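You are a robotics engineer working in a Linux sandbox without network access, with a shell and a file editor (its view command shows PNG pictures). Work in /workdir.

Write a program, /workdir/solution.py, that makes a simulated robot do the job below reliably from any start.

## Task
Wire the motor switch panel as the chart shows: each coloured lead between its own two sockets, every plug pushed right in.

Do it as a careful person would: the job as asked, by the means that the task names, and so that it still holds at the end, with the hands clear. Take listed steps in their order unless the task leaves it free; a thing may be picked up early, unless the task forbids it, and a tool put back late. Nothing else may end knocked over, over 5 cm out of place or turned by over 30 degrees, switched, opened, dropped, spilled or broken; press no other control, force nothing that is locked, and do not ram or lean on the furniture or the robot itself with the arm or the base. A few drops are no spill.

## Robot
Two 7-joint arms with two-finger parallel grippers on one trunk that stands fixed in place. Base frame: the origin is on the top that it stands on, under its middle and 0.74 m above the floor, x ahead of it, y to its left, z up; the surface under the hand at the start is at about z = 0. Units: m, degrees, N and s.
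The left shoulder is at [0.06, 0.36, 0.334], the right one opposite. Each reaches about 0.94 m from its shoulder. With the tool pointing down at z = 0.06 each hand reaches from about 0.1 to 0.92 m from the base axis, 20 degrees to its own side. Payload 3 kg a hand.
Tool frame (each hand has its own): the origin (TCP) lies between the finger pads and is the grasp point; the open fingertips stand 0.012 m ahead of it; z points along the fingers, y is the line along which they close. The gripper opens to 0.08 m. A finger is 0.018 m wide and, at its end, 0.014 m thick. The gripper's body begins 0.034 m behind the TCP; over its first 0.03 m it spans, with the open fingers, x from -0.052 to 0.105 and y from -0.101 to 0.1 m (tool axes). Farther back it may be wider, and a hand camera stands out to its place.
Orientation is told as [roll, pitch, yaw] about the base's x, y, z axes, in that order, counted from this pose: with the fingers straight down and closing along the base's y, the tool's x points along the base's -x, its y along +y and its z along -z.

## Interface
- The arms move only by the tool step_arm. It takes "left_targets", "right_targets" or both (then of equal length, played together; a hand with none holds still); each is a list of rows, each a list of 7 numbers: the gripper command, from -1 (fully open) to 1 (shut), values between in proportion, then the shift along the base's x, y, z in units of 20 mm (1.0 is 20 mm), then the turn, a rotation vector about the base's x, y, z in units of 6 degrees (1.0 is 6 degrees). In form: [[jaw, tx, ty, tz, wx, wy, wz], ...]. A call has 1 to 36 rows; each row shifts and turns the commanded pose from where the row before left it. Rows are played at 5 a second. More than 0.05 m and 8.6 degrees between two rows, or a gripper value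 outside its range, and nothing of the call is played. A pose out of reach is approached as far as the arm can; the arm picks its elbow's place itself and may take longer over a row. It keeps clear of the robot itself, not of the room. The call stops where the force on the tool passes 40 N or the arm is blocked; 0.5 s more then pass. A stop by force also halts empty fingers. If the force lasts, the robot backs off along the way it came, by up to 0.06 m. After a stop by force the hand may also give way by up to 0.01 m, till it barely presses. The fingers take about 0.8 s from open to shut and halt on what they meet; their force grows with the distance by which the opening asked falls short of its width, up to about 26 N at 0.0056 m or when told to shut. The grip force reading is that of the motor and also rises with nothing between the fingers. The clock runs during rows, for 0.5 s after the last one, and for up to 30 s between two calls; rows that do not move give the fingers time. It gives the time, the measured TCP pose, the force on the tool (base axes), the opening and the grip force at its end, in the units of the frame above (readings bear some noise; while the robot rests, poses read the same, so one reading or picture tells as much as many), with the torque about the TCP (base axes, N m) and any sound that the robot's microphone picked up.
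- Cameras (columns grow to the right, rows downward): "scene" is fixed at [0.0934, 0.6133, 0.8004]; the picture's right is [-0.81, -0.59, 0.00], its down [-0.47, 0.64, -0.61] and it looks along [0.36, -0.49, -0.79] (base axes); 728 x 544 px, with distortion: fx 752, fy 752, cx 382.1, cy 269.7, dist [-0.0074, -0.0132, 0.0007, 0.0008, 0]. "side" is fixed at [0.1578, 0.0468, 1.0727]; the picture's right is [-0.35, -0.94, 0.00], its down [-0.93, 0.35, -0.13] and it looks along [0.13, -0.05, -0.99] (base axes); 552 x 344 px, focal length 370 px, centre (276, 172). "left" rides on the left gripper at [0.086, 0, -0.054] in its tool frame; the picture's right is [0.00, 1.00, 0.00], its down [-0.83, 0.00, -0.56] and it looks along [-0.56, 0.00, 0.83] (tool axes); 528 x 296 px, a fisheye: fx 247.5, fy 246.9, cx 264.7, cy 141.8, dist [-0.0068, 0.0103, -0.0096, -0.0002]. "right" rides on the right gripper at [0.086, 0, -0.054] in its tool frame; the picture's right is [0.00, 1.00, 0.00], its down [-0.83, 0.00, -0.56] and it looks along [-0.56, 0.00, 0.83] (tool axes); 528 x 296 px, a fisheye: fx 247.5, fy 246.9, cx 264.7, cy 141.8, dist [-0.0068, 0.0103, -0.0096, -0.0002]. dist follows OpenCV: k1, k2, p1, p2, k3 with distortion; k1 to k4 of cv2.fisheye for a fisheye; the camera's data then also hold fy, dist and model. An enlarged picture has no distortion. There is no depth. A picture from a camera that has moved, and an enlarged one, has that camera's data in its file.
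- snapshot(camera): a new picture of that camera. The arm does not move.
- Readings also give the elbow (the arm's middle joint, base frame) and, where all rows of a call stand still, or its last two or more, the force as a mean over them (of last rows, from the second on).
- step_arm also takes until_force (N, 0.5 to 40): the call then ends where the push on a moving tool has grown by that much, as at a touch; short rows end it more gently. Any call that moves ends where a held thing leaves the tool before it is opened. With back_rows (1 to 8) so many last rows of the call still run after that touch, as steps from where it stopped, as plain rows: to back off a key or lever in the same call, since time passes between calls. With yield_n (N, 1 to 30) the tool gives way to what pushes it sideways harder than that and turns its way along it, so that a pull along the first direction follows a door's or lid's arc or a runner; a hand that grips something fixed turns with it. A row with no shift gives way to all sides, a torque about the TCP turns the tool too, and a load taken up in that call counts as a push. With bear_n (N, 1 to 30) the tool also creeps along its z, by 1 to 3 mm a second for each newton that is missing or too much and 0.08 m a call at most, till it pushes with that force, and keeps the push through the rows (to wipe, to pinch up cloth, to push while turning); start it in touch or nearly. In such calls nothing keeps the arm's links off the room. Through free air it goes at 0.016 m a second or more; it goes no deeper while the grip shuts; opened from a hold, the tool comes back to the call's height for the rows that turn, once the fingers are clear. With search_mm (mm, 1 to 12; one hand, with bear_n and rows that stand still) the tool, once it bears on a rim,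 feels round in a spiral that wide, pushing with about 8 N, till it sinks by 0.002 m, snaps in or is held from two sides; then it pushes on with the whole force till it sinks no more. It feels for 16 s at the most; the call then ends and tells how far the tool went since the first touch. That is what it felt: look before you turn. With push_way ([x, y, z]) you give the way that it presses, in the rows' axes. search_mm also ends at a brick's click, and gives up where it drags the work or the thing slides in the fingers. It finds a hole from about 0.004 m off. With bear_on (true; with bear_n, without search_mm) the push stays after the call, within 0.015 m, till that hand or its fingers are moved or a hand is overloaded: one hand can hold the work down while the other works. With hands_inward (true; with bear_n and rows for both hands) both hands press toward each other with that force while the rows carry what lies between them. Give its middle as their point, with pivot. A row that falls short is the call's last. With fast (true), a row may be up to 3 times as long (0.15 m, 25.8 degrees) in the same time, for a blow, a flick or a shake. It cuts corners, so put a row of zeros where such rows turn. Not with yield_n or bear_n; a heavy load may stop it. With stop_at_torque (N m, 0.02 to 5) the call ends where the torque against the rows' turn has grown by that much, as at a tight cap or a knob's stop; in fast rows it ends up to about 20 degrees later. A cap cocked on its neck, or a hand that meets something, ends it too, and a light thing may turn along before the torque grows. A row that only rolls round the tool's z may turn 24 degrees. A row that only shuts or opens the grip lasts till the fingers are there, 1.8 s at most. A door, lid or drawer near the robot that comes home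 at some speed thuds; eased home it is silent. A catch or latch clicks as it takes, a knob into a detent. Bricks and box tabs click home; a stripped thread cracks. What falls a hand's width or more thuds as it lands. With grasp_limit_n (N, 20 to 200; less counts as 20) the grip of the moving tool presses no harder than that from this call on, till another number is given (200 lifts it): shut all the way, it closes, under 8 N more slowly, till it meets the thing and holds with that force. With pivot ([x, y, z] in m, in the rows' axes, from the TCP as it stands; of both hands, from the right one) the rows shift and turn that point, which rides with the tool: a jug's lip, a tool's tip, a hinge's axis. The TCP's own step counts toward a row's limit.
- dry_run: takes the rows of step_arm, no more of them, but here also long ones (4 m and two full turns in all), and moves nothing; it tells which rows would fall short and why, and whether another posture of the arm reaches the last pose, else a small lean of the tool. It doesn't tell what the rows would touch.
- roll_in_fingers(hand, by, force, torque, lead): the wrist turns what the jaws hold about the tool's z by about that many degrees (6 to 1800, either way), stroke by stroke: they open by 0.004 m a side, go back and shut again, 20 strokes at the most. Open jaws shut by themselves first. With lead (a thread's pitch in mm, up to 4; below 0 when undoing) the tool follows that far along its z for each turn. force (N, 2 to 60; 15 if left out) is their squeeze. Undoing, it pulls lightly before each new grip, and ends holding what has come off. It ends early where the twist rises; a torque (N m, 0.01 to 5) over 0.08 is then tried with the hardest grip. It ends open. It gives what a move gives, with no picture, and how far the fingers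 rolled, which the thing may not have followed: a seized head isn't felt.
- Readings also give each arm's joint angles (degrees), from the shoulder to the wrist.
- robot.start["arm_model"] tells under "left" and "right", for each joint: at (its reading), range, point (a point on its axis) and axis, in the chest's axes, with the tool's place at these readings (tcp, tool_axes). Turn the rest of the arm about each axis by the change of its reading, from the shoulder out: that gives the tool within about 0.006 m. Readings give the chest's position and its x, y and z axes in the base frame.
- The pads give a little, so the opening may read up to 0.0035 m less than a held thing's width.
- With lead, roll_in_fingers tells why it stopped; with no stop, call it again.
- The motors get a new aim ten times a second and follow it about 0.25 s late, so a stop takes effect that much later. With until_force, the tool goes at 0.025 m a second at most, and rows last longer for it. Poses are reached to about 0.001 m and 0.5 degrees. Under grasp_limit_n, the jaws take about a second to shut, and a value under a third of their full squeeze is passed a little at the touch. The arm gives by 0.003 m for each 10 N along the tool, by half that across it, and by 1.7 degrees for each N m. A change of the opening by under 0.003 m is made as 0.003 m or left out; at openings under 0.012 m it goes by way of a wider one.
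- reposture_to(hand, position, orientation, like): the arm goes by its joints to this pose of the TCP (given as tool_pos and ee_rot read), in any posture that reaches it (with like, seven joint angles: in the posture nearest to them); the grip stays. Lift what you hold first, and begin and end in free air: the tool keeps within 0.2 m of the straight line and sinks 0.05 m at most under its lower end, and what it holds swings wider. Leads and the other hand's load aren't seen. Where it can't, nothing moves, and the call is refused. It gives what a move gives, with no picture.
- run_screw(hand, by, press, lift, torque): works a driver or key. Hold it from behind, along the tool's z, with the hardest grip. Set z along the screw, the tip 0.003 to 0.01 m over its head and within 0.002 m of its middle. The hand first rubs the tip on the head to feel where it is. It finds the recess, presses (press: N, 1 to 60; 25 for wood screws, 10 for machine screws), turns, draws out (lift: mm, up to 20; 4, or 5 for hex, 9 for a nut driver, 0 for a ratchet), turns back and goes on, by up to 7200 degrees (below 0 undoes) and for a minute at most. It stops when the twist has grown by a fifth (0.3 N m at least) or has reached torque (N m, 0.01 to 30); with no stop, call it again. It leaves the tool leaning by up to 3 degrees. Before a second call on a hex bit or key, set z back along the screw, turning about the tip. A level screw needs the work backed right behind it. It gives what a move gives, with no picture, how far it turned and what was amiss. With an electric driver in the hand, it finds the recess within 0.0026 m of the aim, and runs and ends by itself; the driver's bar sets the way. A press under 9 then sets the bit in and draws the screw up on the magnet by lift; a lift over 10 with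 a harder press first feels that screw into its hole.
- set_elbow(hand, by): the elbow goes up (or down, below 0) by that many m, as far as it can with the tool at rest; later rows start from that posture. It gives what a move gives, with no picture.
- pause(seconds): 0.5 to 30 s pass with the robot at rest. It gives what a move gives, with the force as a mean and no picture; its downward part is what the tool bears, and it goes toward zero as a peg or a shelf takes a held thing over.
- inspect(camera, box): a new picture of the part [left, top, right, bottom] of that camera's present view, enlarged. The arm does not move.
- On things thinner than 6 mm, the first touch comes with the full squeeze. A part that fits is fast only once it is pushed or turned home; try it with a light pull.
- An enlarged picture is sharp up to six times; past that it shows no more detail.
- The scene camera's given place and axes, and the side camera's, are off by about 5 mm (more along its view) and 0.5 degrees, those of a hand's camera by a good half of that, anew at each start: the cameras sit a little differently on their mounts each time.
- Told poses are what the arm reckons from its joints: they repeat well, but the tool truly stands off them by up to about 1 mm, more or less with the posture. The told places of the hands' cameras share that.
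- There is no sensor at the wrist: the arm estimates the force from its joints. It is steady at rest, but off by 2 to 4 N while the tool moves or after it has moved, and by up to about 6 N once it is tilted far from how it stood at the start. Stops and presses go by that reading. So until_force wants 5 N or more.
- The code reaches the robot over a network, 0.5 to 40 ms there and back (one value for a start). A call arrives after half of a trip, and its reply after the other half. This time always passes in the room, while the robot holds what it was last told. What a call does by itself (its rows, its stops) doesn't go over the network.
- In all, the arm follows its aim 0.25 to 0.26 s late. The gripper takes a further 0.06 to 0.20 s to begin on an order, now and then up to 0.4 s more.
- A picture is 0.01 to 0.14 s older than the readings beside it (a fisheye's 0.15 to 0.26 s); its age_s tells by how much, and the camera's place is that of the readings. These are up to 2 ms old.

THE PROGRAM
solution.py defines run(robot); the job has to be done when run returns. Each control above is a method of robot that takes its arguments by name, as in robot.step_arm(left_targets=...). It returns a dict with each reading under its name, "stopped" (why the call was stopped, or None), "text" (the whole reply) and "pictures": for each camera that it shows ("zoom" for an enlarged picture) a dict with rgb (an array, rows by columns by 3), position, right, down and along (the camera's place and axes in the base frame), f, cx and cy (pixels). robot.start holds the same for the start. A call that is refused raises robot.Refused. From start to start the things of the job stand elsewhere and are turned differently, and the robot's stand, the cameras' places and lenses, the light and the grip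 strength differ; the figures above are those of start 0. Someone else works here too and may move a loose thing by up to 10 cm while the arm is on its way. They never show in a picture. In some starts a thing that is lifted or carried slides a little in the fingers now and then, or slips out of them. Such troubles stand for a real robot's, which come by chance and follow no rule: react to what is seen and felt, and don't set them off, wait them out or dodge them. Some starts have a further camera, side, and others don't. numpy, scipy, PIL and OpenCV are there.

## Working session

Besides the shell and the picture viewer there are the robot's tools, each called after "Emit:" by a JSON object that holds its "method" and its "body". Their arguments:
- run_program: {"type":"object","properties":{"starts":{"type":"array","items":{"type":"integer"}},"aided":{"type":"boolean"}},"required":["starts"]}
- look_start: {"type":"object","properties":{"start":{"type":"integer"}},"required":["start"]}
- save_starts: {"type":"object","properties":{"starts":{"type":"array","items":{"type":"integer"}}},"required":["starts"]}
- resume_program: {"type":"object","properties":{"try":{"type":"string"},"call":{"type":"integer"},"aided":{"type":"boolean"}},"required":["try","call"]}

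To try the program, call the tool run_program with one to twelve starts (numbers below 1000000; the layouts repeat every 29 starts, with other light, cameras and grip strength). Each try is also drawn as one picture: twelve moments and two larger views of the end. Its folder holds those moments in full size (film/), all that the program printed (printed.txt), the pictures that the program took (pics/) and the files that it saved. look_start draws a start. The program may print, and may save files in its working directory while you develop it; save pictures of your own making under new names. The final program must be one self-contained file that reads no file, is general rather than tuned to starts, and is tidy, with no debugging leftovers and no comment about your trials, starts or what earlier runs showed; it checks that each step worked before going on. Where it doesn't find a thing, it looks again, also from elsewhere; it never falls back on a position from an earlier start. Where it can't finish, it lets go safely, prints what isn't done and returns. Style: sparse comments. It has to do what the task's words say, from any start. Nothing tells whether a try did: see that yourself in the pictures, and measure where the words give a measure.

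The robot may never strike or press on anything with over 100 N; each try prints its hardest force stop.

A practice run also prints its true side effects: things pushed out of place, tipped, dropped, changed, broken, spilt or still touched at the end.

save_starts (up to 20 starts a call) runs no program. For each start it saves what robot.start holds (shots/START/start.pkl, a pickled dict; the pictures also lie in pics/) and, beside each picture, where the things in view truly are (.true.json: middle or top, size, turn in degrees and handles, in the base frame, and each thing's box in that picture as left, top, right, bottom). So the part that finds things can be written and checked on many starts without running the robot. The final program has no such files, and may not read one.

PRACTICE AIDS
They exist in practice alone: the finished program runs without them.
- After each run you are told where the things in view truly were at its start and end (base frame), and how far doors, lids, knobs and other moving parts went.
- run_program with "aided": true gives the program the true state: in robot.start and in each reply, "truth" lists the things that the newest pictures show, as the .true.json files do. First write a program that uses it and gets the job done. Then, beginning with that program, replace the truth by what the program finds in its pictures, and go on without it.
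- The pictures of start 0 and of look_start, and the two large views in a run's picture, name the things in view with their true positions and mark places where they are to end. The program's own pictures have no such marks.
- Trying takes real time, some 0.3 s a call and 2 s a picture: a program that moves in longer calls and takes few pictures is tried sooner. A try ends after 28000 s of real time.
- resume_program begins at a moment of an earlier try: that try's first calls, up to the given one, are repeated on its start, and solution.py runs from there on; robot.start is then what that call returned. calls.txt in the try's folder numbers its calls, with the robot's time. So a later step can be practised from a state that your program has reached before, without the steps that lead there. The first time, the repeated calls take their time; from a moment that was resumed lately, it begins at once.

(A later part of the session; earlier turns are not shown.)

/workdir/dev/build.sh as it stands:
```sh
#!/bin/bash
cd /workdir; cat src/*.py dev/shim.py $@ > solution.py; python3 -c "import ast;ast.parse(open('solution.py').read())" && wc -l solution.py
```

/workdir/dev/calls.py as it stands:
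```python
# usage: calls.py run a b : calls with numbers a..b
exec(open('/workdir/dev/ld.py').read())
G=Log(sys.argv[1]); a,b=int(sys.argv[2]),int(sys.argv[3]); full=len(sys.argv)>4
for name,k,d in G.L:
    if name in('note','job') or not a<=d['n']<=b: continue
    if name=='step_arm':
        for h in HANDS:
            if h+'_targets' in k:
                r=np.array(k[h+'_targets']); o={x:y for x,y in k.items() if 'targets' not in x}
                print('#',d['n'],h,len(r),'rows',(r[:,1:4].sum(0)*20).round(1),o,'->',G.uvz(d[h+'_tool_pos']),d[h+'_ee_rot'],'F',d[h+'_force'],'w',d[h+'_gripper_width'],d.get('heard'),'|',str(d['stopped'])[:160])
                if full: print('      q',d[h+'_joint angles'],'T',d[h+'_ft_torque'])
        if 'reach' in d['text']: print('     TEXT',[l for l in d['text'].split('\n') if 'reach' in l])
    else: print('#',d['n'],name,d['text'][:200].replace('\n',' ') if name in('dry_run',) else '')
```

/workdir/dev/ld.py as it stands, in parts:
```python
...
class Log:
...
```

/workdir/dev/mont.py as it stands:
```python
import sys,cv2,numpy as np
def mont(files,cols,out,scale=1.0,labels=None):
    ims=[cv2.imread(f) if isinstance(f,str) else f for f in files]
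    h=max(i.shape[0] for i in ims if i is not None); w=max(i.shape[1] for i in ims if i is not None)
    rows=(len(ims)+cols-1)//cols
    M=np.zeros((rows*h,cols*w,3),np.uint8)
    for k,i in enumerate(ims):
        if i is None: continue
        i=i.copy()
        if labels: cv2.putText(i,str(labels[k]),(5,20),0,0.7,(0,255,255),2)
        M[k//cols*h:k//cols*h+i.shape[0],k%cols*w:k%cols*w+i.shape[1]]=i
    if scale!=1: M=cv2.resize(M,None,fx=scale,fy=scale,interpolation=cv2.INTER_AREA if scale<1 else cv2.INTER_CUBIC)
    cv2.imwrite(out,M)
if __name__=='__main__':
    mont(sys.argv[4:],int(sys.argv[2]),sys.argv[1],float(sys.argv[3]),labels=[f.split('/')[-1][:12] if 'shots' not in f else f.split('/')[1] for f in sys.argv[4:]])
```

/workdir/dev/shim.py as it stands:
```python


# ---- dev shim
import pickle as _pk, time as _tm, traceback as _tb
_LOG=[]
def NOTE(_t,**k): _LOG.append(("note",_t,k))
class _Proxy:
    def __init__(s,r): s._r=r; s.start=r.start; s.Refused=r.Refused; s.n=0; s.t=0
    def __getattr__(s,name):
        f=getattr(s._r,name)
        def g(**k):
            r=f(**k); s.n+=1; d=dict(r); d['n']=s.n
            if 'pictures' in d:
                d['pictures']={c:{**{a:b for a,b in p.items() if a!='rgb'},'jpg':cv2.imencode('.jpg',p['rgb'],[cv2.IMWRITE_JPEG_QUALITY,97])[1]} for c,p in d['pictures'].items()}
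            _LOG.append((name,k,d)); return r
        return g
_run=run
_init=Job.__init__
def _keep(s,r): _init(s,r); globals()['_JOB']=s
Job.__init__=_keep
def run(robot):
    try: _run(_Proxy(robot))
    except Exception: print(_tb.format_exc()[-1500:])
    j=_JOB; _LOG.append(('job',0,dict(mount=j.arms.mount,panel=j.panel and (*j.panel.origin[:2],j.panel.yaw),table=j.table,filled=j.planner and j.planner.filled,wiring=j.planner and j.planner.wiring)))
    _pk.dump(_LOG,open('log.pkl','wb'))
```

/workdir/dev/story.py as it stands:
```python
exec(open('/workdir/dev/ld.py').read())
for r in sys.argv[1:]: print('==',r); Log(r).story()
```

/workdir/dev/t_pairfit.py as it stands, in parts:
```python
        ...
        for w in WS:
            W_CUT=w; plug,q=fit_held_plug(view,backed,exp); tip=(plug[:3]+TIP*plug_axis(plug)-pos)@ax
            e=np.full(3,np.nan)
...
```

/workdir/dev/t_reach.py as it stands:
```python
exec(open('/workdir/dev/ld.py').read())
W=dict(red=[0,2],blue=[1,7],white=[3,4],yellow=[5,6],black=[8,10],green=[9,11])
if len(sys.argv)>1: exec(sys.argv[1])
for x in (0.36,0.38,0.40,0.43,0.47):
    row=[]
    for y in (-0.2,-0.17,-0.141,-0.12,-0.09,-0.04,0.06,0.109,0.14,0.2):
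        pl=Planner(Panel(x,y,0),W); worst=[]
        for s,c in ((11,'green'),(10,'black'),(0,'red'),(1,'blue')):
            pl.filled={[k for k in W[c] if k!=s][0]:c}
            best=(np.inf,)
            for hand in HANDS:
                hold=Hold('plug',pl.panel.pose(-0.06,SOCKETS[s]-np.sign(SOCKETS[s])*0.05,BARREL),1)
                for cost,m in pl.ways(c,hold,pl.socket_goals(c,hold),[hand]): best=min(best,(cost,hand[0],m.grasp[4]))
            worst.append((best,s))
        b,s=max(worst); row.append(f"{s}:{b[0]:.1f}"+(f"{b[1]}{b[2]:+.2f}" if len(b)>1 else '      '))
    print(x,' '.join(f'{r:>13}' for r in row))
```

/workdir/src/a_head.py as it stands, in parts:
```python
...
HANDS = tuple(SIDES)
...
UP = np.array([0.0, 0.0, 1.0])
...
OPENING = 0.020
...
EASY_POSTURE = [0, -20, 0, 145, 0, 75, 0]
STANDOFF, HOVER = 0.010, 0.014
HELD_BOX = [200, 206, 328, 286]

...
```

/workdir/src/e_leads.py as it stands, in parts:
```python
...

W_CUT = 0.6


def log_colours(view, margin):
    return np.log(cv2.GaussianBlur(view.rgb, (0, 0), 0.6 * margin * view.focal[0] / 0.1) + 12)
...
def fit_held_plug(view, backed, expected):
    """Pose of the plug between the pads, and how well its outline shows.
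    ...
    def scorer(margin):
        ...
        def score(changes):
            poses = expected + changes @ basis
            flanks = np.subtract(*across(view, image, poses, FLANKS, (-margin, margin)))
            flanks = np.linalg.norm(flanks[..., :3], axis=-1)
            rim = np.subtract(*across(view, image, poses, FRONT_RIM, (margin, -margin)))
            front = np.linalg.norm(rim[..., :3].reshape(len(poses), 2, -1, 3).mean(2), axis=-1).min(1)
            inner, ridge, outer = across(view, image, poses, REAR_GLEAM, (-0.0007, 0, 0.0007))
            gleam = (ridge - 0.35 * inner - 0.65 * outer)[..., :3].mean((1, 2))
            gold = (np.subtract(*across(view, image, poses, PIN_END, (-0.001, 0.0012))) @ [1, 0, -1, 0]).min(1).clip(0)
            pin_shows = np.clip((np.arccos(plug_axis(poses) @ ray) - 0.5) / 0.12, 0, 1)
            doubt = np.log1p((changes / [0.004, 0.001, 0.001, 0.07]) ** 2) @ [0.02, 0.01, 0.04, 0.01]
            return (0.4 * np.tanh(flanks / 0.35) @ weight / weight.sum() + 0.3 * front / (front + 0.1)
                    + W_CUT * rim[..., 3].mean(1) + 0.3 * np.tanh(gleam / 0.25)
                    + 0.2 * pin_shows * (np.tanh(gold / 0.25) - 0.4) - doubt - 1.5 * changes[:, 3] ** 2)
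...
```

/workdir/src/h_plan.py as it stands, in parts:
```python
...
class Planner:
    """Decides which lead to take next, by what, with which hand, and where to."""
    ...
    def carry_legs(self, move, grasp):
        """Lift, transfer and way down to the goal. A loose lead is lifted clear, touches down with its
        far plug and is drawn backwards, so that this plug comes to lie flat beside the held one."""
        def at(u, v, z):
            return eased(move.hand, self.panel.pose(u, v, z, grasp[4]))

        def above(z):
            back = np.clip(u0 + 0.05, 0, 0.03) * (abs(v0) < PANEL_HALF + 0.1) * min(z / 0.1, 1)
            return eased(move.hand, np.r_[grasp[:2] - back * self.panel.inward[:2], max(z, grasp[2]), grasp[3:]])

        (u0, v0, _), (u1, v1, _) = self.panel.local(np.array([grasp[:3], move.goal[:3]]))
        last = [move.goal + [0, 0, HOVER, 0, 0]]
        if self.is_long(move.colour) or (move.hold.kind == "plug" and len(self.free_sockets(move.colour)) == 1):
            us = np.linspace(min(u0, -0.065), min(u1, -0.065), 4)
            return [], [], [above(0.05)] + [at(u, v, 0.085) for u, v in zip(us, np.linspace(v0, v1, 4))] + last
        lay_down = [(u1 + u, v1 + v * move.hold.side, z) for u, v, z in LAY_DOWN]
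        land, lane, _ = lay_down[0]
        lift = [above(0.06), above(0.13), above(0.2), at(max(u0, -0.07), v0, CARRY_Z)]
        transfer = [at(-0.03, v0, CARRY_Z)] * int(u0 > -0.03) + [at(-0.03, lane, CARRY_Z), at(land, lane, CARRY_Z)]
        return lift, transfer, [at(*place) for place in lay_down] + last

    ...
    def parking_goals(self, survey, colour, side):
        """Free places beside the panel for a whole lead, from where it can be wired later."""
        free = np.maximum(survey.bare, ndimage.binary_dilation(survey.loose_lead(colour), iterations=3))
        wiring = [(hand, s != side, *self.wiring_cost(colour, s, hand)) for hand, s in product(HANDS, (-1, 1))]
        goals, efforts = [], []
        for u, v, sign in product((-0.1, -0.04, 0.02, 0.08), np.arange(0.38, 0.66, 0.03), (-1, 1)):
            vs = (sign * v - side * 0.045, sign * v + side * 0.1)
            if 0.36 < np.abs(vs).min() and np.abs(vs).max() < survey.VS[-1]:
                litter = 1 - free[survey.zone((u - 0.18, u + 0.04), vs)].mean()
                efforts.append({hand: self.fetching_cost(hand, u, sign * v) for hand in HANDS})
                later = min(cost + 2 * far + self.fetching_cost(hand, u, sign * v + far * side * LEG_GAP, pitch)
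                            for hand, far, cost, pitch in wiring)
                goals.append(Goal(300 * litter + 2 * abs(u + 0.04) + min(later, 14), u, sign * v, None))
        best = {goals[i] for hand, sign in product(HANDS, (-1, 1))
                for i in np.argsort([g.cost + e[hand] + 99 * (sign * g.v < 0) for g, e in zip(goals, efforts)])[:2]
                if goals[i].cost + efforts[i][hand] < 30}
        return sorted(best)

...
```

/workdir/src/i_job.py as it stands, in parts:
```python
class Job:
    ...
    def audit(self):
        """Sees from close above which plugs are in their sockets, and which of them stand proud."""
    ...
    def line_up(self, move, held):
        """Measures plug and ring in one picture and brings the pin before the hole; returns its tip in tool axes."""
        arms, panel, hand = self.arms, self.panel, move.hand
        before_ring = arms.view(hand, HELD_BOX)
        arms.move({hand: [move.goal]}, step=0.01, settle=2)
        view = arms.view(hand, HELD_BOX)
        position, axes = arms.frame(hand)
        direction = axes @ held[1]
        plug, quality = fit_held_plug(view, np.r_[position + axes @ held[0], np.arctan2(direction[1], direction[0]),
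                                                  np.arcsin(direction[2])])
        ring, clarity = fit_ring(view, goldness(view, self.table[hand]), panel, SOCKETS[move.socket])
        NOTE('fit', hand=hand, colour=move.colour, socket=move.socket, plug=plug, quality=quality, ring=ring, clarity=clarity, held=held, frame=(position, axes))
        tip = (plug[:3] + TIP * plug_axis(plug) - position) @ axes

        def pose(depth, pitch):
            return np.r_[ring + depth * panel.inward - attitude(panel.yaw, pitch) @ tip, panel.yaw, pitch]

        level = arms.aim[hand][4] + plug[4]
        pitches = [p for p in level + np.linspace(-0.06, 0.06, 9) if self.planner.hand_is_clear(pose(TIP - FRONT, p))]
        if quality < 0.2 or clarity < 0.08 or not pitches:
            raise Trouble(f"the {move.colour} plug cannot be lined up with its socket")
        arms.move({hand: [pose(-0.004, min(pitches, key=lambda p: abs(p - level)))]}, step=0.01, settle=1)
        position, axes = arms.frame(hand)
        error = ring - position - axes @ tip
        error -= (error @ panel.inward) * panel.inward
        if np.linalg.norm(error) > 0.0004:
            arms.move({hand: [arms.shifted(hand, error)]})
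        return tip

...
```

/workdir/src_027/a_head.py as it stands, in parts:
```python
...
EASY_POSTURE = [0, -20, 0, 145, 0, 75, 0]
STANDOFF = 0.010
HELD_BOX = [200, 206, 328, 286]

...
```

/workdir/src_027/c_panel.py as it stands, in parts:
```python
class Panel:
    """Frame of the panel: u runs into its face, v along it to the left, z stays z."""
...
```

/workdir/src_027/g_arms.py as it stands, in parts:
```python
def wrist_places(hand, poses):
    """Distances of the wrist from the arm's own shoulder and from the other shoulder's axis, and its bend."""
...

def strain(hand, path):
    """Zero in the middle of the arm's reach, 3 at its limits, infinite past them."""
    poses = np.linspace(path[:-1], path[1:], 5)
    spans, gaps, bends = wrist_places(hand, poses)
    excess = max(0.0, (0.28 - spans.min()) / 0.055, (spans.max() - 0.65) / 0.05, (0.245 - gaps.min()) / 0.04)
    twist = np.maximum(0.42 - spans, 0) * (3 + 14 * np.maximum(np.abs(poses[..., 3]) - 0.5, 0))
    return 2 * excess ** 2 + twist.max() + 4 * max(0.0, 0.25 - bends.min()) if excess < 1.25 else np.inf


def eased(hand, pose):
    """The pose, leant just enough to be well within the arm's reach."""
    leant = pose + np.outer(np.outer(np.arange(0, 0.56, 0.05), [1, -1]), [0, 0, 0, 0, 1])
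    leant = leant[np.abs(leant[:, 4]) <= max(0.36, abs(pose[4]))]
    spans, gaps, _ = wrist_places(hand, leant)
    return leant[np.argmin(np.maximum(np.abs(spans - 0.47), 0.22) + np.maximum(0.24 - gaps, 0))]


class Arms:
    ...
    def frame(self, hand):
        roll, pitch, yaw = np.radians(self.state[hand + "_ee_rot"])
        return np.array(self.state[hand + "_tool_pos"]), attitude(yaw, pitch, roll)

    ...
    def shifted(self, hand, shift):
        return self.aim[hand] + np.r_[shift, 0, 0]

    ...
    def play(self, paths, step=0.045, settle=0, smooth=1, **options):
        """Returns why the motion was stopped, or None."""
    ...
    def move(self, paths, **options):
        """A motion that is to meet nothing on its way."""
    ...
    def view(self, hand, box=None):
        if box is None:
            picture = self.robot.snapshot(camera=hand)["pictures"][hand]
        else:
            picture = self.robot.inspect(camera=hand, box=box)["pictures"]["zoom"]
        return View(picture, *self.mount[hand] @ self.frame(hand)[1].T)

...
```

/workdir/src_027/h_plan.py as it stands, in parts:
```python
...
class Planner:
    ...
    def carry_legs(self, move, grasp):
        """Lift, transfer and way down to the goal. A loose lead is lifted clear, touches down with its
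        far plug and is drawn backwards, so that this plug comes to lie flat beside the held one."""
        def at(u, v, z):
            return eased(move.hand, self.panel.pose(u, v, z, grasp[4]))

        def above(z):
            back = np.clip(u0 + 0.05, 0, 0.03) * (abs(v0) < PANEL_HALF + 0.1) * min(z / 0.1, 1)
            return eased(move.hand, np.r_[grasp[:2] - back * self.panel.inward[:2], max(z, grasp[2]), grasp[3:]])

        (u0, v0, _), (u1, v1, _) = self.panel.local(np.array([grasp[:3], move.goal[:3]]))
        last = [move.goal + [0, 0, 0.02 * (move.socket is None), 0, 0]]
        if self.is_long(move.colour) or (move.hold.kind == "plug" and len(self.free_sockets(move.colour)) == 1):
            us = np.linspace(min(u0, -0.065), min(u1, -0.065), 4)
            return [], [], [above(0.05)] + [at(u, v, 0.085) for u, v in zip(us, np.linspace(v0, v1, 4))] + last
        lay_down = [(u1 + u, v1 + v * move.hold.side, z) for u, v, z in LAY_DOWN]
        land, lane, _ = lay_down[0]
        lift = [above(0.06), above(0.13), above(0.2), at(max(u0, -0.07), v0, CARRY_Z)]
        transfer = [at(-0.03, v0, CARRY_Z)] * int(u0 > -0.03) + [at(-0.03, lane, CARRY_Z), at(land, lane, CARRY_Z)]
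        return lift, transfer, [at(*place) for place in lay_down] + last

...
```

```bash
cd /workdir; python3 - <<'EOF'
p='src/e_leads.py'; s=open(p).read()
s=s.replace("W_CUT = 0.6\n\n\n","").replace("W_CUT * rim","0.6 * rim")
open(p,'w').write(s)
p='src/a_head.py'; s=open(p).read()
s=s.replace('STANDOFF, HOVER = 0.010, 0.014\n','STANDOFF = 0.010\n')
open(p,'w').write(s)
p='src/h_plan.py'; s=open(p).read()
s=s.replace('''last = [move.goal + [0, 0, HOVER, 0, 0]]''','''last = [move.goal + [0, 0, 0.02 * (move.socket is None), 0, 0]]''')
open(p,'w').write(s)
p='src/i_job.py'; s=open(p).read()
old=s[s.index("        before_ring = arms.view"):s.index("        ring, clarity = fit_ring")]
new='''        view, (position, axes) = arms.view(hand, HELD_BOX), arms.frame(hand)
        direction = axes @ held[1]
        expected = np.r_[position + axes @ held[0], np.arctan2(direction[1], direction[0]), np.arcsin(direction[2])]
        arms.play({hand: [arms.shifted(hand, 0.014 * UP)]}, step=0.01, settle=1)
        plug, quality = fit_held_plug(view, arms.view(hand, HELD_BOX), expected)
'''
s=s.replace(old,new)
s=s.replace("level = arms.aim[hand][4] + plug[4]","level = move.goal[4] + plug[4]")
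s=s.replace("[move.goal + [0, 0, HOVER, 0, 0]]","[move.goal]")
open(p,'w').write(s)
p='src/g_arms.py'; s=open(p).read()
old=s[s.index("def strain"):s.index("def eased")]
new='''def strain(hand, path):
    """Zero in the middle of the arm's reach, 3 at its limits, high where only a twisted arm gets, else infinite."""
    poses = np.linspace(path[:-1], path[1:], 5)
    spans, gaps, bends = wrist_places(hand, poses)
    near, far = (0.28 - spans.min()) / 0.055, max(0.0, (spans.max() - 0.65) / 0.05, (0.245 - gaps.min()) / 0.04)
    if near > 2.2 or far > 1.25:
        return np.inf
    twist = np.maximum(0.42 - spans, 0) * (3 + 14 * np.maximum(np.abs(poses[..., 3]) - 0.5, 0))
    return 2 * max(near, far) ** 2 + 8 * (near > 1.25) + twist.max() + 4 * max(0.0, 0.25 - bends.min())


'''
s=s.replace(old,new)
open(p,'w').write(s)
EOF
sed -i 's/W_CUT=w; //' dev/t_pairfit.py
python3 dev/t_reach.py; python3 dev/opt.py 028_start2:32:green:park 028_start2:283 028_start2:409 026_start2:32:green:park
cat > dev/h_resume.py <<'EOF'


_lc=Job.locate_chart
def _chart(s):
    _lc(s); s.audit(); print('filled',sorted(s.planner.filled))
Job.locate_chart=_chart
EOF
bash dev/build.sh dev/h_resume.py; grep -n "" runs/028_start2/calls.txt | sed -n '400,404p;275,279p' | cut -c1-140
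```

```text
0.36  11:inf        11:inf        11:inf        11:inf       11:23.2r-0.25  11:2.8l-0.25  10:1.2l-0.25   0:2.3r+0.00  0:17.4l+0.00  1:17.4l+0.00
0.38 10:21.5r-0.25 11:21.4r-0.25 11:21.5r-0.25  11:3.8l-0.25  11:3.0l-0.25  11:1.6l-0.25  10:1.2l-0.25   0:2.6r-0.13  0:15.0l+0.00  1:15.0l+0.00
0.4 10:18.9r-0.25 10:18.9r-0.25 11:18.9r-0.25  11:3.7l-0.25  11:1.8l-0.25  11:1.1l-0.25  10:1.1l-0.25   0:2.9r-0.25   0:5.0l+0.00   1:5.0l+0.00
0.43 10:16.0r-0.25 10:15.9r-0.25 11:16.0r-0.25  11:6.4l-0.32  11:2.4l-0.25  11:1.1l-0.25   0:1.1r-0.13   0:2.9l+0.00   0:3.0l+0.00   1:3.0l+0.00
0.47  10:5.3r-0.25  10:5.3r-0.25  11:5.3r-0.25  11:5.3r-0.25  11:3.7l-0.25  11:1.2l-0.25   0:1.8r-0.25   0:2.1l+0.00   1:2.1l+0.00   1:2.2l+0.00
028_start2:32:green:park [] [('green', True)] 347 2.1s
   holds [(0.0, 'plug', [-61.0, 154.0], -7, 1, 0.0), (3.0, 'plug', [-61.0, 154.0], -7, 1, 0.02), (3.0, 'plug', [-61.0, 154.0], -7, 1, -0.012), (0.0, 'plug', [-56.0, 200.0], -7, -1, 0.0), (3.0, 'plug', [-56.0, 200.0], -7, -1, 0.02), (3.0, 'plug', [-56.0, 200.0], -7, -1, -0.012), (9.0, 'cable', [-91.0, 158.0], 0, 1, 0.0), (9.0, 'cable', [-145.0, 214.0], 0, -1, 0.0)]
   13.3 right plug [-56.3 199.9] in 0.0 side -1 yaw -7 pitch 0.0 -> None [  11. -410.]
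   15.2 left plug [-61.  154.3] in 0.0 side 1 yaw -7 pitch 0.0 -> None [ 71. 560.]
   15.3 left plug [-56.3 199.9] in 0.0 side -1 yaw -7 pitch 0.0 -> None [ 71. 590.]
   16.2 right plug [-61.  154.3] in 0.0 side 1 yaw -7 pitch 0.0 -> None [  71. -470.]
   16.3 right plug [-56.3 199.9] in 0.02 side -1 yaw -7 pitch 0.0 -> None [  11. -410.]
   17.5 right plug [-56.3 199.9] in -0.012 side -1 yaw -7 pitch -0.13 -> None [   9.9 -410. ]
   18.2 left plug [-61.  154.3] in 0.02 side 1 yaw -7 pitch 0.0 -> None [ 71. 530.]
   18.5 left plug [-56.3 199.9] in 0.02 side -1 yaw -7 pitch 0.0 -> None [ 71. 590.]
028_start2:283 [0, 1, 2, 3, 4, 5, 6, 7, 8, 10] [('green', False)] 159 2.0s
   holds [(0.0, 'plug', [78.0, 558.0], 6, 1, 0.0), (3.0, 'plug', [78.0, 558.0], 6, 1, 0.02), (3.0, 'plug', [78.0, 558.0], 6, 1, -0.012), (0.0, 'plug', [56.0, 614.0], 7, -1, 0.0), (3.0, 'plug', [56.0, 614.0], 7, -1, 0.02), (3.0, 'plug', [56.0, 614.0], 7, -1, -0.012)]
   15.7 left plug [ 56.1 613.9] in 0.0 side -1 yaw 7 pitch 0.0 -> None [-49. 470.]
   17.8 left plug [ 78.  558.2] in 0.0 side 1 yaw 6 pitch 0.0 -> None [-49. 410.]
   18.7 left plug [ 56.1 613.9] in 0.02 side -1 yaw 7 pitch 0.0 -> None [-49. 470.]
   18.7 left plug [ 56.1 613.9] in -0.012 side -1 yaw 7 pitch 0.0 -> None [-49. 470.]
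   20.8 left plug [ 78.  558.2] in 0.02 side 1 yaw 6 pitch 0.0 -> None [-49. 410.]
   20.8 left plug [ 78.  558.2] in -0.012 side 1 yaw 6 pitch 0.0 -> None [-49. 410.]
   34.7 left plug [ 56.1 613.9] in 0.0 side -1 yaw 7 pitch -0.25 -> 9 [ -47.3 -159. ]
   34.9 left plug [ 78.  558.2] in 0.0 side 1 yaw 6 pitch -0.25 -> 9 [ -47.3 -159. ]
028_start2:409 [0, 1, 2, 3, 4, 5, 6, 7, 8, 9, 10] [('green', False)] 186 1.3s
   holds [(0.0, 'plug', [-86.0, -76.0], 37, -1, 0.0), (3.0, 'plug', [-86.0, -76.0], 37, -1, 0.02), (3.0, 'plug', [-86.0, -76.0], 37, -1, -0.012), (14.0, 'seated', [-10.0, -159.0], 0, 1, 0.0)]
   9.1 right plug [-86.  -76.1] in 0.0 side -1 yaw 31 pitch -0.25 -> 11 [ -47.3 -261. ]
   10.6 left plug [-86.  -76.1] in 0.0 side -1 yaw 25 pitch -0.13 -> None [-100.1  -89. ]
   11.3 right plug [-86.  -76.1] in -0.012 side -1 yaw 25 pitch -0.25 -> 11 [ -47.3 -261. ]
   13.6 left plug [-86.  -76.1] in 0.02 side -1 yaw 25 pitch -0.13 -> None [-100.1  -89. ]
   14.0 left plug [-86.  -76.1] in -0.012 side -1 yaw 25 pitch -0.25 -> None [-101.3  -89. ]
   14.5 right plug [-86.  -76.1] in 0.0 side -1 yaw 25 pitch 0.0 -> None [-99. -89.]
   17.5 right plug [-86.  -76.1] in -0.012 side -1 yaw 14 pitch 0.0 -> None [-99. -89.]
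   17.7 right plug [-86.  -76.1] in 0.02 side -1 yaw 25 pitch 0.0 -> None [-99. -89.]
026_start2:32:green:park [] [('green', True)] 347 2.1s
   holds [(0.0, 'plug', [-61.0, 154.0], -8, 1, 0.0), (3.0, 'plug', [-61.0, 154.0], -8, 1, 0.02), (3.0, 'plug', [-61.0, 154.0], -8, 1, -0.012), (0.0, 'plug', [-57.0, 200.0], -7, -1, 0.0), (3.0, 'plug', [-57.0, 200.0], -7, -1, 0.02), (3.0, 'plug', [-57.0, 200.0], -7, -1, -0.012), (9.0, 'cable', [-91.0, 156.0], -10, 1, 0.0), (9.0, 'cable', [-99.0, 204.0], -10, -1, 0.0)]
   12.1 right plug [-56.7 199.9] in 0.0 side -1 yaw -7 pitch 0.0 -> None [  11. -410.]
   14.3 right plug [-61.3 153.9] in 0.0 side 1 yaw -8 pitch 0.0 -> None [  71. -470.]
   15.1 right plug [-56.7 199.9] in 0.02 side -1 yaw -7 pitch 0.0 -> None [  11. -410.]
   15.2 left plug [-61.3 153.9] in 0.0 side 1 yaw -8 pitch 0.0 -> None [ 71. 560.]
   15.3 left plug [-56.7 199.9] in 0.0 side -1 yaw -7 pitch 0.0 -> None [ 71. 590.]
   16.3 right plug [-56.7 199.9] in -0.012 side -1 yaw -7 pitch -0.13 -> None [   9.9 -410. ]
   17.3 right plug [-61.3 153.9] in 0.02 side 1 yaw -8 pitch 0.0 -> None [  71. -470.]
   17.8 right plug [-61.3 153.9] in -0.012 side 1 yaw -2 pitch 0.0 -> None [  71. -470.]
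1444 solution.py
275:275 419.3 s step_arm
276:276 420.2 s step_arm
277:277 423.9 s step_arm
278:278 423.9 s snapshot
279:279 423.9 s snapshot
400:400 620.7 s step_arm
401:401 621.6 s step_arm
402:402 622.5 s step_arm
403:403 625.9 s step_arm
404:404 625.9 s snapshot
```

```bash
cd /workdir; sed -i 's/min(later, 14)/min(later, 18)/' src/h_plan.py; bash dev/build.sh dev/h_resume.py
```

```text
1444 solution.py
```

Emit:
{"method": "resume_program", "body": {"try": "028_start2", "call": 277, "aided": true}}

```text
start 2: the program ran to its end; ended at 441 s after 17 calls; force stops 0; side effects: none; picture: runs/029_start2/film.png
truly, at the start (base frame, m): yellow link lead middle [0.229, 0.11, 0.003]; yellow plug middle [0.31, 0.14, 0.006], turned -85.0 degrees; yellow plug middle [0.314, 0.094, 0.006], turned -85.0 degrees; green link lead middle [0.288, 0.048, 0.003]; green plug middle [0.373, 0.061, 0.006], turned -96.0 degrees; green plug middle [0.367, 0.015, 0.006], turned -96.0 degrees; blue link lead middle [0.242, -0.149, 0.003]; blue plug middle [0.331, -0.03, 0.006], turned -83.0 degrees; blue plug middle [0.358, -0.243, 0.006], turned -83.0 degrees; red link lead middle [0.245, -0.327, 0.003]; red plug middle [0.329, -0.31, 0.006], turned -94.0 degrees; red plug middle [0.325, -0.356, 0.006], turned -94.0 degrees; black link lead middle [0.219, -0.408, 0.003]; black plug middle [0.304, -0.393, 0.006], turned -95.0 degrees; black plug middle [0.3, -0.438, 0.006], turned -95.0 degrees; white link lead middle [0.392, 0.273, 0.003]
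truly, at the end (base frame, m): yellow link lead middle [0.341, -0.155, 0.032]; yellow plug middle [0.42, -0.122, 0.05], turned -90.0 degrees; yellow plug middle [0.42, -0.186, 0.05], turned -90.0 degrees; green link lead middle [0.419, 0.434, 0.003]; green plug middle [0.489, 0.473, 0.006], turned -85.0 degrees; green plug middle [0.511, 0.417, 0.006], turned -85.0 degrees; blue link lead middle [0.342, -0.07, 0.028]; blue plug middle [0.42, 0.082, 0.05], turned -90.0 degrees; blue plug middle [0.42, -0.224, 0.05], turned -90.0 degrees; red link lead middle [0.353, 0.067, 0.038]; red plug middle [0.42, 0.018, 0.05], turned -91.0 degrees; red plug middle [0.42, 0.12, 0.05], turned -90.0 degrees; black link lead middle [0.342, -0.312, 0.036]; black plug middle [0.42, -0.262, 0.05], turned -90.0 degrees; black plug middle [0.42, -0.364, 0.05], turned -90.0 degrees; white link lead middle [0.341, -0.053, 0.032]
Giving up: the panel's sockets were not found
Not done: no lead is wired
```

Emit:
{"method": "resume_program", "body": {"try": "028_start2", "call": 352, "aided": true}}

```text
start 2: the program ran to its end; ended at 570 s after 17 calls; force stops 0; side effects: none; picture: runs/030_start2/film.png
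truly, at the start (base frame, m): yellow link lead middle [0.229, 0.11, 0.003]; yellow plug middle [0.31, 0.14, 0.006], turned -85.0 degrees; yellow plug middle [0.314, 0.094, 0.006], turned -85.0 degrees; green link lead middle [0.288, 0.048, 0.003]; green plug middle [0.373, 0.061, 0.006], turned -96.0 degrees; green plug middle [0.367, 0.015, 0.006], turned -96.0 degrees; blue link lead middle [0.242, -0.149, 0.003]; blue plug middle [0.331, -0.03, 0.006], turned -83.0 degrees; blue plug middle [0.358, -0.243, 0.006], turned -83.0 degrees; red link lead middle [0.245, -0.327, 0.003]; red plug middle [0.329, -0.31, 0.006], turned -94.0 degrees; red plug middle [0.325, -0.356, 0.006], turned -94.0 degrees; black link lead middle [0.219, -0.408, 0.003]; black plug middle [0.304, -0.393, 0.006], turned -95.0 degrees; black plug middle [0.3, -0.438, 0.006], turned -95.0 degrees; white link lead middle [0.392, 0.273, 0.003]
truly, at the end (base frame, m): yellow link lead middle [0.341, -0.155, 0.032]; yellow plug middle [0.42, -0.122, 0.05], turned -90.0 degrees; yellow plug middle [0.42, -0.186, 0.05], turned -90.0 degrees; green link lead middle [0.326, -0.283, 0.018]; green plug middle [0.379, -0.212, 0.006], turned -62.0 degrees; green plug middle [0.42, -0.3, 0.05], turned -90.0 degrees; blue link lead middle [0.342, -0.07, 0.028]; blue plug middle [0.42, 0.082, 0.05], turned -90.0 degrees; blue plug middle [0.42, -0.224, 0.05], turned -90.0 degrees; red link lead middle [0.353, 0.067, 0.038]; red plug middle [0.42, 0.018, 0.05], turned -91.0 degrees; red plug middle [0.42, 0.12, 0.05], turned -90.0 degrees; black link lead middle [0.343, -0.312, 0.032]; black plug middle [0.42, -0.262, 0.05], turned -90.0 degrees; black plug middle [0.42, -0.364, 0.05], turned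 -90.0 degrees; white link lead middle [0.341, -0.053, 0.032]
Giving up: the panel's sockets were not found
Not done: no lead is wired
```

```bash
cd /workdir; cat > dev/mkresume.py <<'EOF'
exec(open('/workdir/dev/ld.py').read())
j=Log(sys.argv[1]).job
open('/workdir/dev/h_resume.py','w').write(f'''

def _cal(s):
    s.arms.mount={{h:np.array(v) for h,v in { {h:v.tolist() for h,v in j['mount'].items()} }.items()}}
    s.table={{h:np.float32(v) for h,v in { {h:v.tolist() for h,v in j['table'].items()} }.items()}}
    s.panel=Panel(*{[float(v) for v in j['panel']]}); s.planner=Planner(s.panel,{j['wiring']})
    s.arms.opening=dict.fromkeys(HANDS,OPENING); s.audit(); print('filled',sorted(s.planner.filled))
Job.calibrate=_cal; Job.locate_panel=Job.locate_chart=lambda s:None
''')
EOF
python3 dev/mkresume.py 028_start2; bash dev/build.sh dev/h_resume.py
```

```text
1446 solution.py
```

Emit:
{"method": "resume_program", "body": {"try": "028_start2", "call": 277, "aided": true}}

```text
start 2: the program ran to its end; ended at 581 s after 115 calls; force stops 0; side effects: none; picture: runs/031_start2/film.png
truly, at the start (base frame, m): yellow link lead middle [0.229, 0.11, 0.003]; yellow plug middle [0.31, 0.14, 0.006], turned -85.0 degrees; yellow plug middle [0.314, 0.094, 0.006], turned -85.0 degrees; green link lead middle [0.288, 0.048, 0.003]; green plug middle [0.373, 0.061, 0.006], turned -96.0 degrees; green plug middle [0.367, 0.015, 0.006], turned -96.0 degrees; blue link lead middle [0.242, -0.149, 0.003]; blue plug middle [0.331, -0.03, 0.006], turned -83.0 degrees; blue plug middle [0.358, -0.243, 0.006], turned -83.0 degrees; red link lead middle [0.245, -0.327, 0.003]; red plug middle [0.329, -0.31, 0.006], turned -94.0 degrees; red plug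 middle [0.325, -0.356, 0.006], turned -94.0 degrees; black link lead middle [0.219, -0.408, 0.003]; black plug middle [0.304, -0.393, 0.006], turned -95.0 degrees; black plug middle [0.3, -0.438, 0.006], turned -95.0 degrees; white link lead middle [0.392, 0.273, 0.003]
truly, at the end (base frame, m): yellow link lead middle [0.341, -0.155, 0.032]; yellow plug middle [0.42, -0.122, 0.05], turned -90.0 degrees; yellow plug middle [0.42, -0.186, 0.05], turned -90.0 degrees; green link lead middle [0.353, -0.348, 0.032]; green plug middle [0.42, -0.402, 0.05], turned -90.0 degrees; green plug middle [0.42, -0.3, 0.05], turned -90.0 degrees; blue link lead middle [0.342, -0.07, 0.028]; blue plug middle [0.42, 0.082, 0.05], turned -90.0 degrees; blue plug middle [0.42, -0.224, 0.05], turned -90.0 degrees; red link lead middle [0.353, 0.067, 0.038]; red plug middle [0.42, 0.018, 0.05], turned -91.0 degrees; red plug middle [0.42, 0.12, 0.05], turned -90.0 degrees; black link lead middle [0.342, -0.312, 0.034]; black plug middle [0.42, -0.262, 0.05], turned -90.0 degrees; black plug middle [0.42, -0.364, 0.05], turned -90.0 degrees; white link lead middle [0.341, -0.053, 0.032]
filled [0, 1, 2, 3, 4, 5, 6, 7, 8, 10]
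All six leads are wired and every plug is right in.
```

Emit:
{"method": "resume_program", "body": {"try": "028_start2", "call": 352, "aided": true}}

```text
start 2: the program ran to its end; ended at 592 s after 52 calls; force stops 0; side effects: none; picture: runs/032_start2/film.png
truly, at the start (base frame, m): yellow link lead middle [0.229, 0.11, 0.003]; yellow plug middle [0.31, 0.14, 0.006], turned -85.0 degrees; yellow plug middle [0.314, 0.094, 0.006], turned -85.0 degrees; green link lead middle [0.288, 0.048, 0.003]; green plug middle [0.373, 0.061, 0.006], turned -96.0 degrees; green plug middle [0.367, 0.015, 0.006], turned -96.0 degrees; blue link lead middle [0.242, -0.149, 0.003]; blue plug middle [0.331, -0.03, 0.006], turned -83.0 degrees; blue plug middle [0.358, -0.243, 0.006], turned -83.0 degrees; red link lead middle [0.245, -0.327, 0.003]; red plug middle [0.329, -0.31, 0.006], turned -94.0 degrees; red plug middle [0.325, -0.356, 0.006], turned -94.0 degrees; black link lead middle [0.219, -0.408, 0.003]; black plug middle [0.304, -0.393, 0.006], turned -95.0 degrees; black plug middle [0.3, -0.438, 0.006], turned -95.0 degrees; white link lead middle [0.392, 0.273, 0.003]
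truly, at the end (base frame, m): yellow link lead middle [0.342, -0.155, 0.031]; yellow plug middle [0.42, -0.122, 0.05], turned -90.0 degrees; yellow plug middle [0.42, -0.186, 0.05], turned -91.0 degrees; green link lead middle [0.348, -0.348, 0.042]; green plug middle [0.42, -0.402, 0.05], turned -90.0 degrees; green plug middle [0.42, -0.3, 0.05], turned -90.0 degrees; blue link lead middle [0.351, -0.07, 0.025]; blue plug middle [0.42, 0.082, 0.05], turned -89.0 degrees; blue plug middle [0.42, -0.224, 0.05], turned -90.0 degrees; red link lead middle [0.353, 0.067, 0.037]; red plug middle [0.42, 0.018, 0.05], turned -91.0 degrees; red plug middle [0.42, 0.12, 0.05], turned -90.0 degrees; black link lead middle [0.345, -0.314, 0.029]; black plug middle [0.42, -0.262, 0.05], turned -90.0 degrees; black plug middle [0.42, -0.364, 0.05], turned -90.0 degrees; white link lead middle [0.341, -0.053, 0.032]
filled [0, 1, 2, 3, 4, 5, 6, 7, 8, 9, 10]
All six leads are wired and every plug is right in.
```

```bash
cd /workdir; python3 dev/story.py 031_start2 032_start2 | cut -c1-170; python3 dev/calls.py 032_start2 18 42 q | cut -c1-170 | grep -v inspect
```

```text
== 031_start2
#20 t=433 green park left plug [ 57. 615.] 6 hand 6 0.0 goal [-49. 470.] side -1 cost 15.6
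#37 t=466 green -> 11 right plug [-43. 470.] -5 hand -5 -0.25 goal  side -1 cost 8.5
     #46 fit d=[ 1.5  0.5 -0. ] rise -2.5 q 0.93 ring [0.5 0.3] 0.54 err [  0.82   0.86 -14.63] tilt 87 yaw 0
#58 t=501 green -> 11 right seated [ -10. -261.] 0 hand 0 -0.25 goal  side -1 cost 22.2
     # 63 STOP/heard None pop
#83 t=551 green -> 9 right plug [ -45. -355.] -22 hand -5 -0.25 goal  side 1 cost 8.1
     #90 fit d=[ 2.5  0.5 -0.6] rise -2.8 q 0.89 ring [0.8 0.2] 0.54 err [ -0.24   0.06 -14.66] tilt 87 yaw -2
== 032_start2
#21 t=562 green -> 11 right plug [-54. -73.] 27 hand 9 -0.25 goal  side -1 cost 13.1
     #29 fit d=[ 2.7  0.5 -0.9] rise -5.7 q 0.74 ring [0.7 0.3] 0.57 err [ -4.15   0.62 -13.07] tilt 85 yaw 3
# 18 dry_run every row is in reach
# 19 left 14 rows [-41.1 530.7  35. ] {} -> [-115.1  780.7  334.3] [-0.1, 0.0, 0.3] F [-3.1, 0.5, -0.2] w 0.0202 None | None
      q [-13.3, -34.2, -30.9, 146.8, -18.5, 64.7, -31.2] T [-0.06, -0.3, -0.04]
# 19 right 14 rows [  -0.6  170.4 -195. ] {} -> [-71.9 -79.7 104.9] [0.1, 2.6, 10.5] F [0.5, -0.2, -1.1] w 0.0205 None | None
      q [27.1, -5.3, -2.0, 167.5, 1.6, 20.3, 13.1] T [0.02, 0.08, -0.22]
# 20 snapshot 
# 21 dry_run every row is in reach
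# 22 right 2 rows [ -9.6  -7.8 -42. ] {} -> [-82.4 -88.   62.8] [0.0, 5.5, 9.5] F [0.5, 0.8, -1.6] w 0.0266 None | None
      q [27.6, 4.1, -2.0, 166.9, 6.6, 14.5, 9.6] T [-0.13, 0.07, -0.09]
# 23 right 10 rows [  0.8   0.5 -47.8] {'until_force': 10} -> [-81.  -86.8  15.7] [0.2, -14.6, 9.3] F [0.7, 0.0, 1.2] w 0.0263 None | None
      q [33.6, 24.9, -3.7, 171.1, 7.0, -29.9, 14.7] T [-0.01, -0.13, -0.16]
# 24 right 6 rows [17.9  9.   1. ] {'until_force': 10} -> [-63.4 -78.   16.4] [0.2, -14.5, 9.4] F [-0.4, -0.7, -0.2] w 0.0263 None | None
      q [34.0, 24.4, -4.1, 168.4, 7.5, -26.6, 14.0] T [0.12, -0.06, -0.14]
# 25 right 1 rows [0. 0. 0.] {} -> [-63.4 -77.8  16.5] [0.2, -14.6, 9.4] F [0.1, 0.5, -0.8] w 0.0101 None | None
      q [34.0, 24.4, -4.1, 168.4, 7.5, -26.6, 14.0] T [0.12, -0.04, -0.13]
# 26 right 19 rows [  14.1 -183.3   29.3] {} -> [ -47.9 -261.    45.3] [0.3, -14.6, -0.5] F [0.0, 0.3, -0.7] w 0.0101 None | None
      q [23.7, 15.5, -18.1, 153.7, 133.3, 4.4, -125.7] T [0.03, 0.01, -0.07]
# 28 right 3 rows [ 0.  0. 14.] {} -> [ -47.7 -261.7   59.5] [0.3, -14.6, -0.5] F [0.5, 0.9, -2.0] w 0.0101 None | None
      q [21.7, 12.2, -15.6, 155.0, 128.9, 2.2, -121.3] T [0.0, 0.04, -0.17]
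# 30 right 2 rows [3.3 0.1 1.1] {} -> [ -44.1 -260.9   59.9] [0.2, -20.4, -0.4] F [-0.7, 0.0, -2.0] w 0.0101 None | None
      q [30.6, 12.1, -27.7, 154.9, 146.0, 7.3, -140.7] T [0.15, -0.16, -0.08]
# 31 right 5 rows [14.9 -0.1  0. ] {'until_force': 13} -> [ -31.2 -261.1   60.4] [0.1, -20.2, -0.6] F [-5.3, -1.8, -1.8] w 0.0101 None | None
      q [29.2, 13.2, -25.7, 153.0, 143.2, 6.4, -137.0] T [0.14, -0.09, -0.08]
# 32 right 5 rows [15.  -0.1  0. ] {'until_force': 33} -> [ -24.  -261.    60.4] [0.0, -19.4, -0.5] F [-24.3, 3.9, 1.0] w 0.0101 snap | None
      q [27.5, 13.9, -23.3, 151.8, 139.6, 5.2, -132.9] T [0.08, 0.17, -0.03]
# 33 right 3 rows [-10.5   0.1   0. ] {} -> [ -24.2 -261.    60.1] [0.1, -20.3, -0.5] F [-0.6, 0.4, -1.9] w 0.0101 None | None
      q [28.8, 13.9, -25.1, 152.1, 141.7, 6.3, -135.2] T [-0.02, 0.0, -0.15]
# 34 right 1 rows [0. 0. 0.] {} -> [ -25.1 -260.5   60.1] [0.1, -20.3, -0.5] F [-0.1, 0.1, -1.5] w 0.0198 None | None
      q [29.0, 13.8, -25.2, 152.2, 142.0, 6.3, -135.5] T [0.03, -0.06, -0.13]
# 35 right 2 rows [ 0.  0. 35.] {} -> [ -25.1 -261.    95.3] [0.2, -20.2, -0.5] F [-0.2, 0.6, -0.2] w 0.0198 None | None
      q [26.1, 5.9, -21.0, 154.5, 132.8, 0.3, -126.7] T [0.0, -0.09, -0.11]
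# 36 left 17 rows [ 140.4 -611.5 -135. ] {} -> [ 31.4 169.1 199.6] [-0.2, 24.1, -0.3] F [-1.7, 1.0, -0.3] w 0.0202 None | None
      q [22.2, 16.3, 13.6, 116.1, 10.9, 68.2, 29.8] T [0.02, -0.15, -0.14]
# 36 right 17 rows [ 55.3  90.4 104.5] {} -> [  29.5 -171.   200.3] [-0.2, 23.8, -0.9] F [0.1, 0.2, -2.8] w 0.0198 None | None
      q [94.3, 35.1, -91.4, 135.3, 33.8, 77.0, -21.4] T [-0.06, 0.14, -0.16]
# 37 snapshot 
# 38 snapshot 
```

```bash
cd /workdir; bash dev/build.sh
```

```text
1438 solution.py
```

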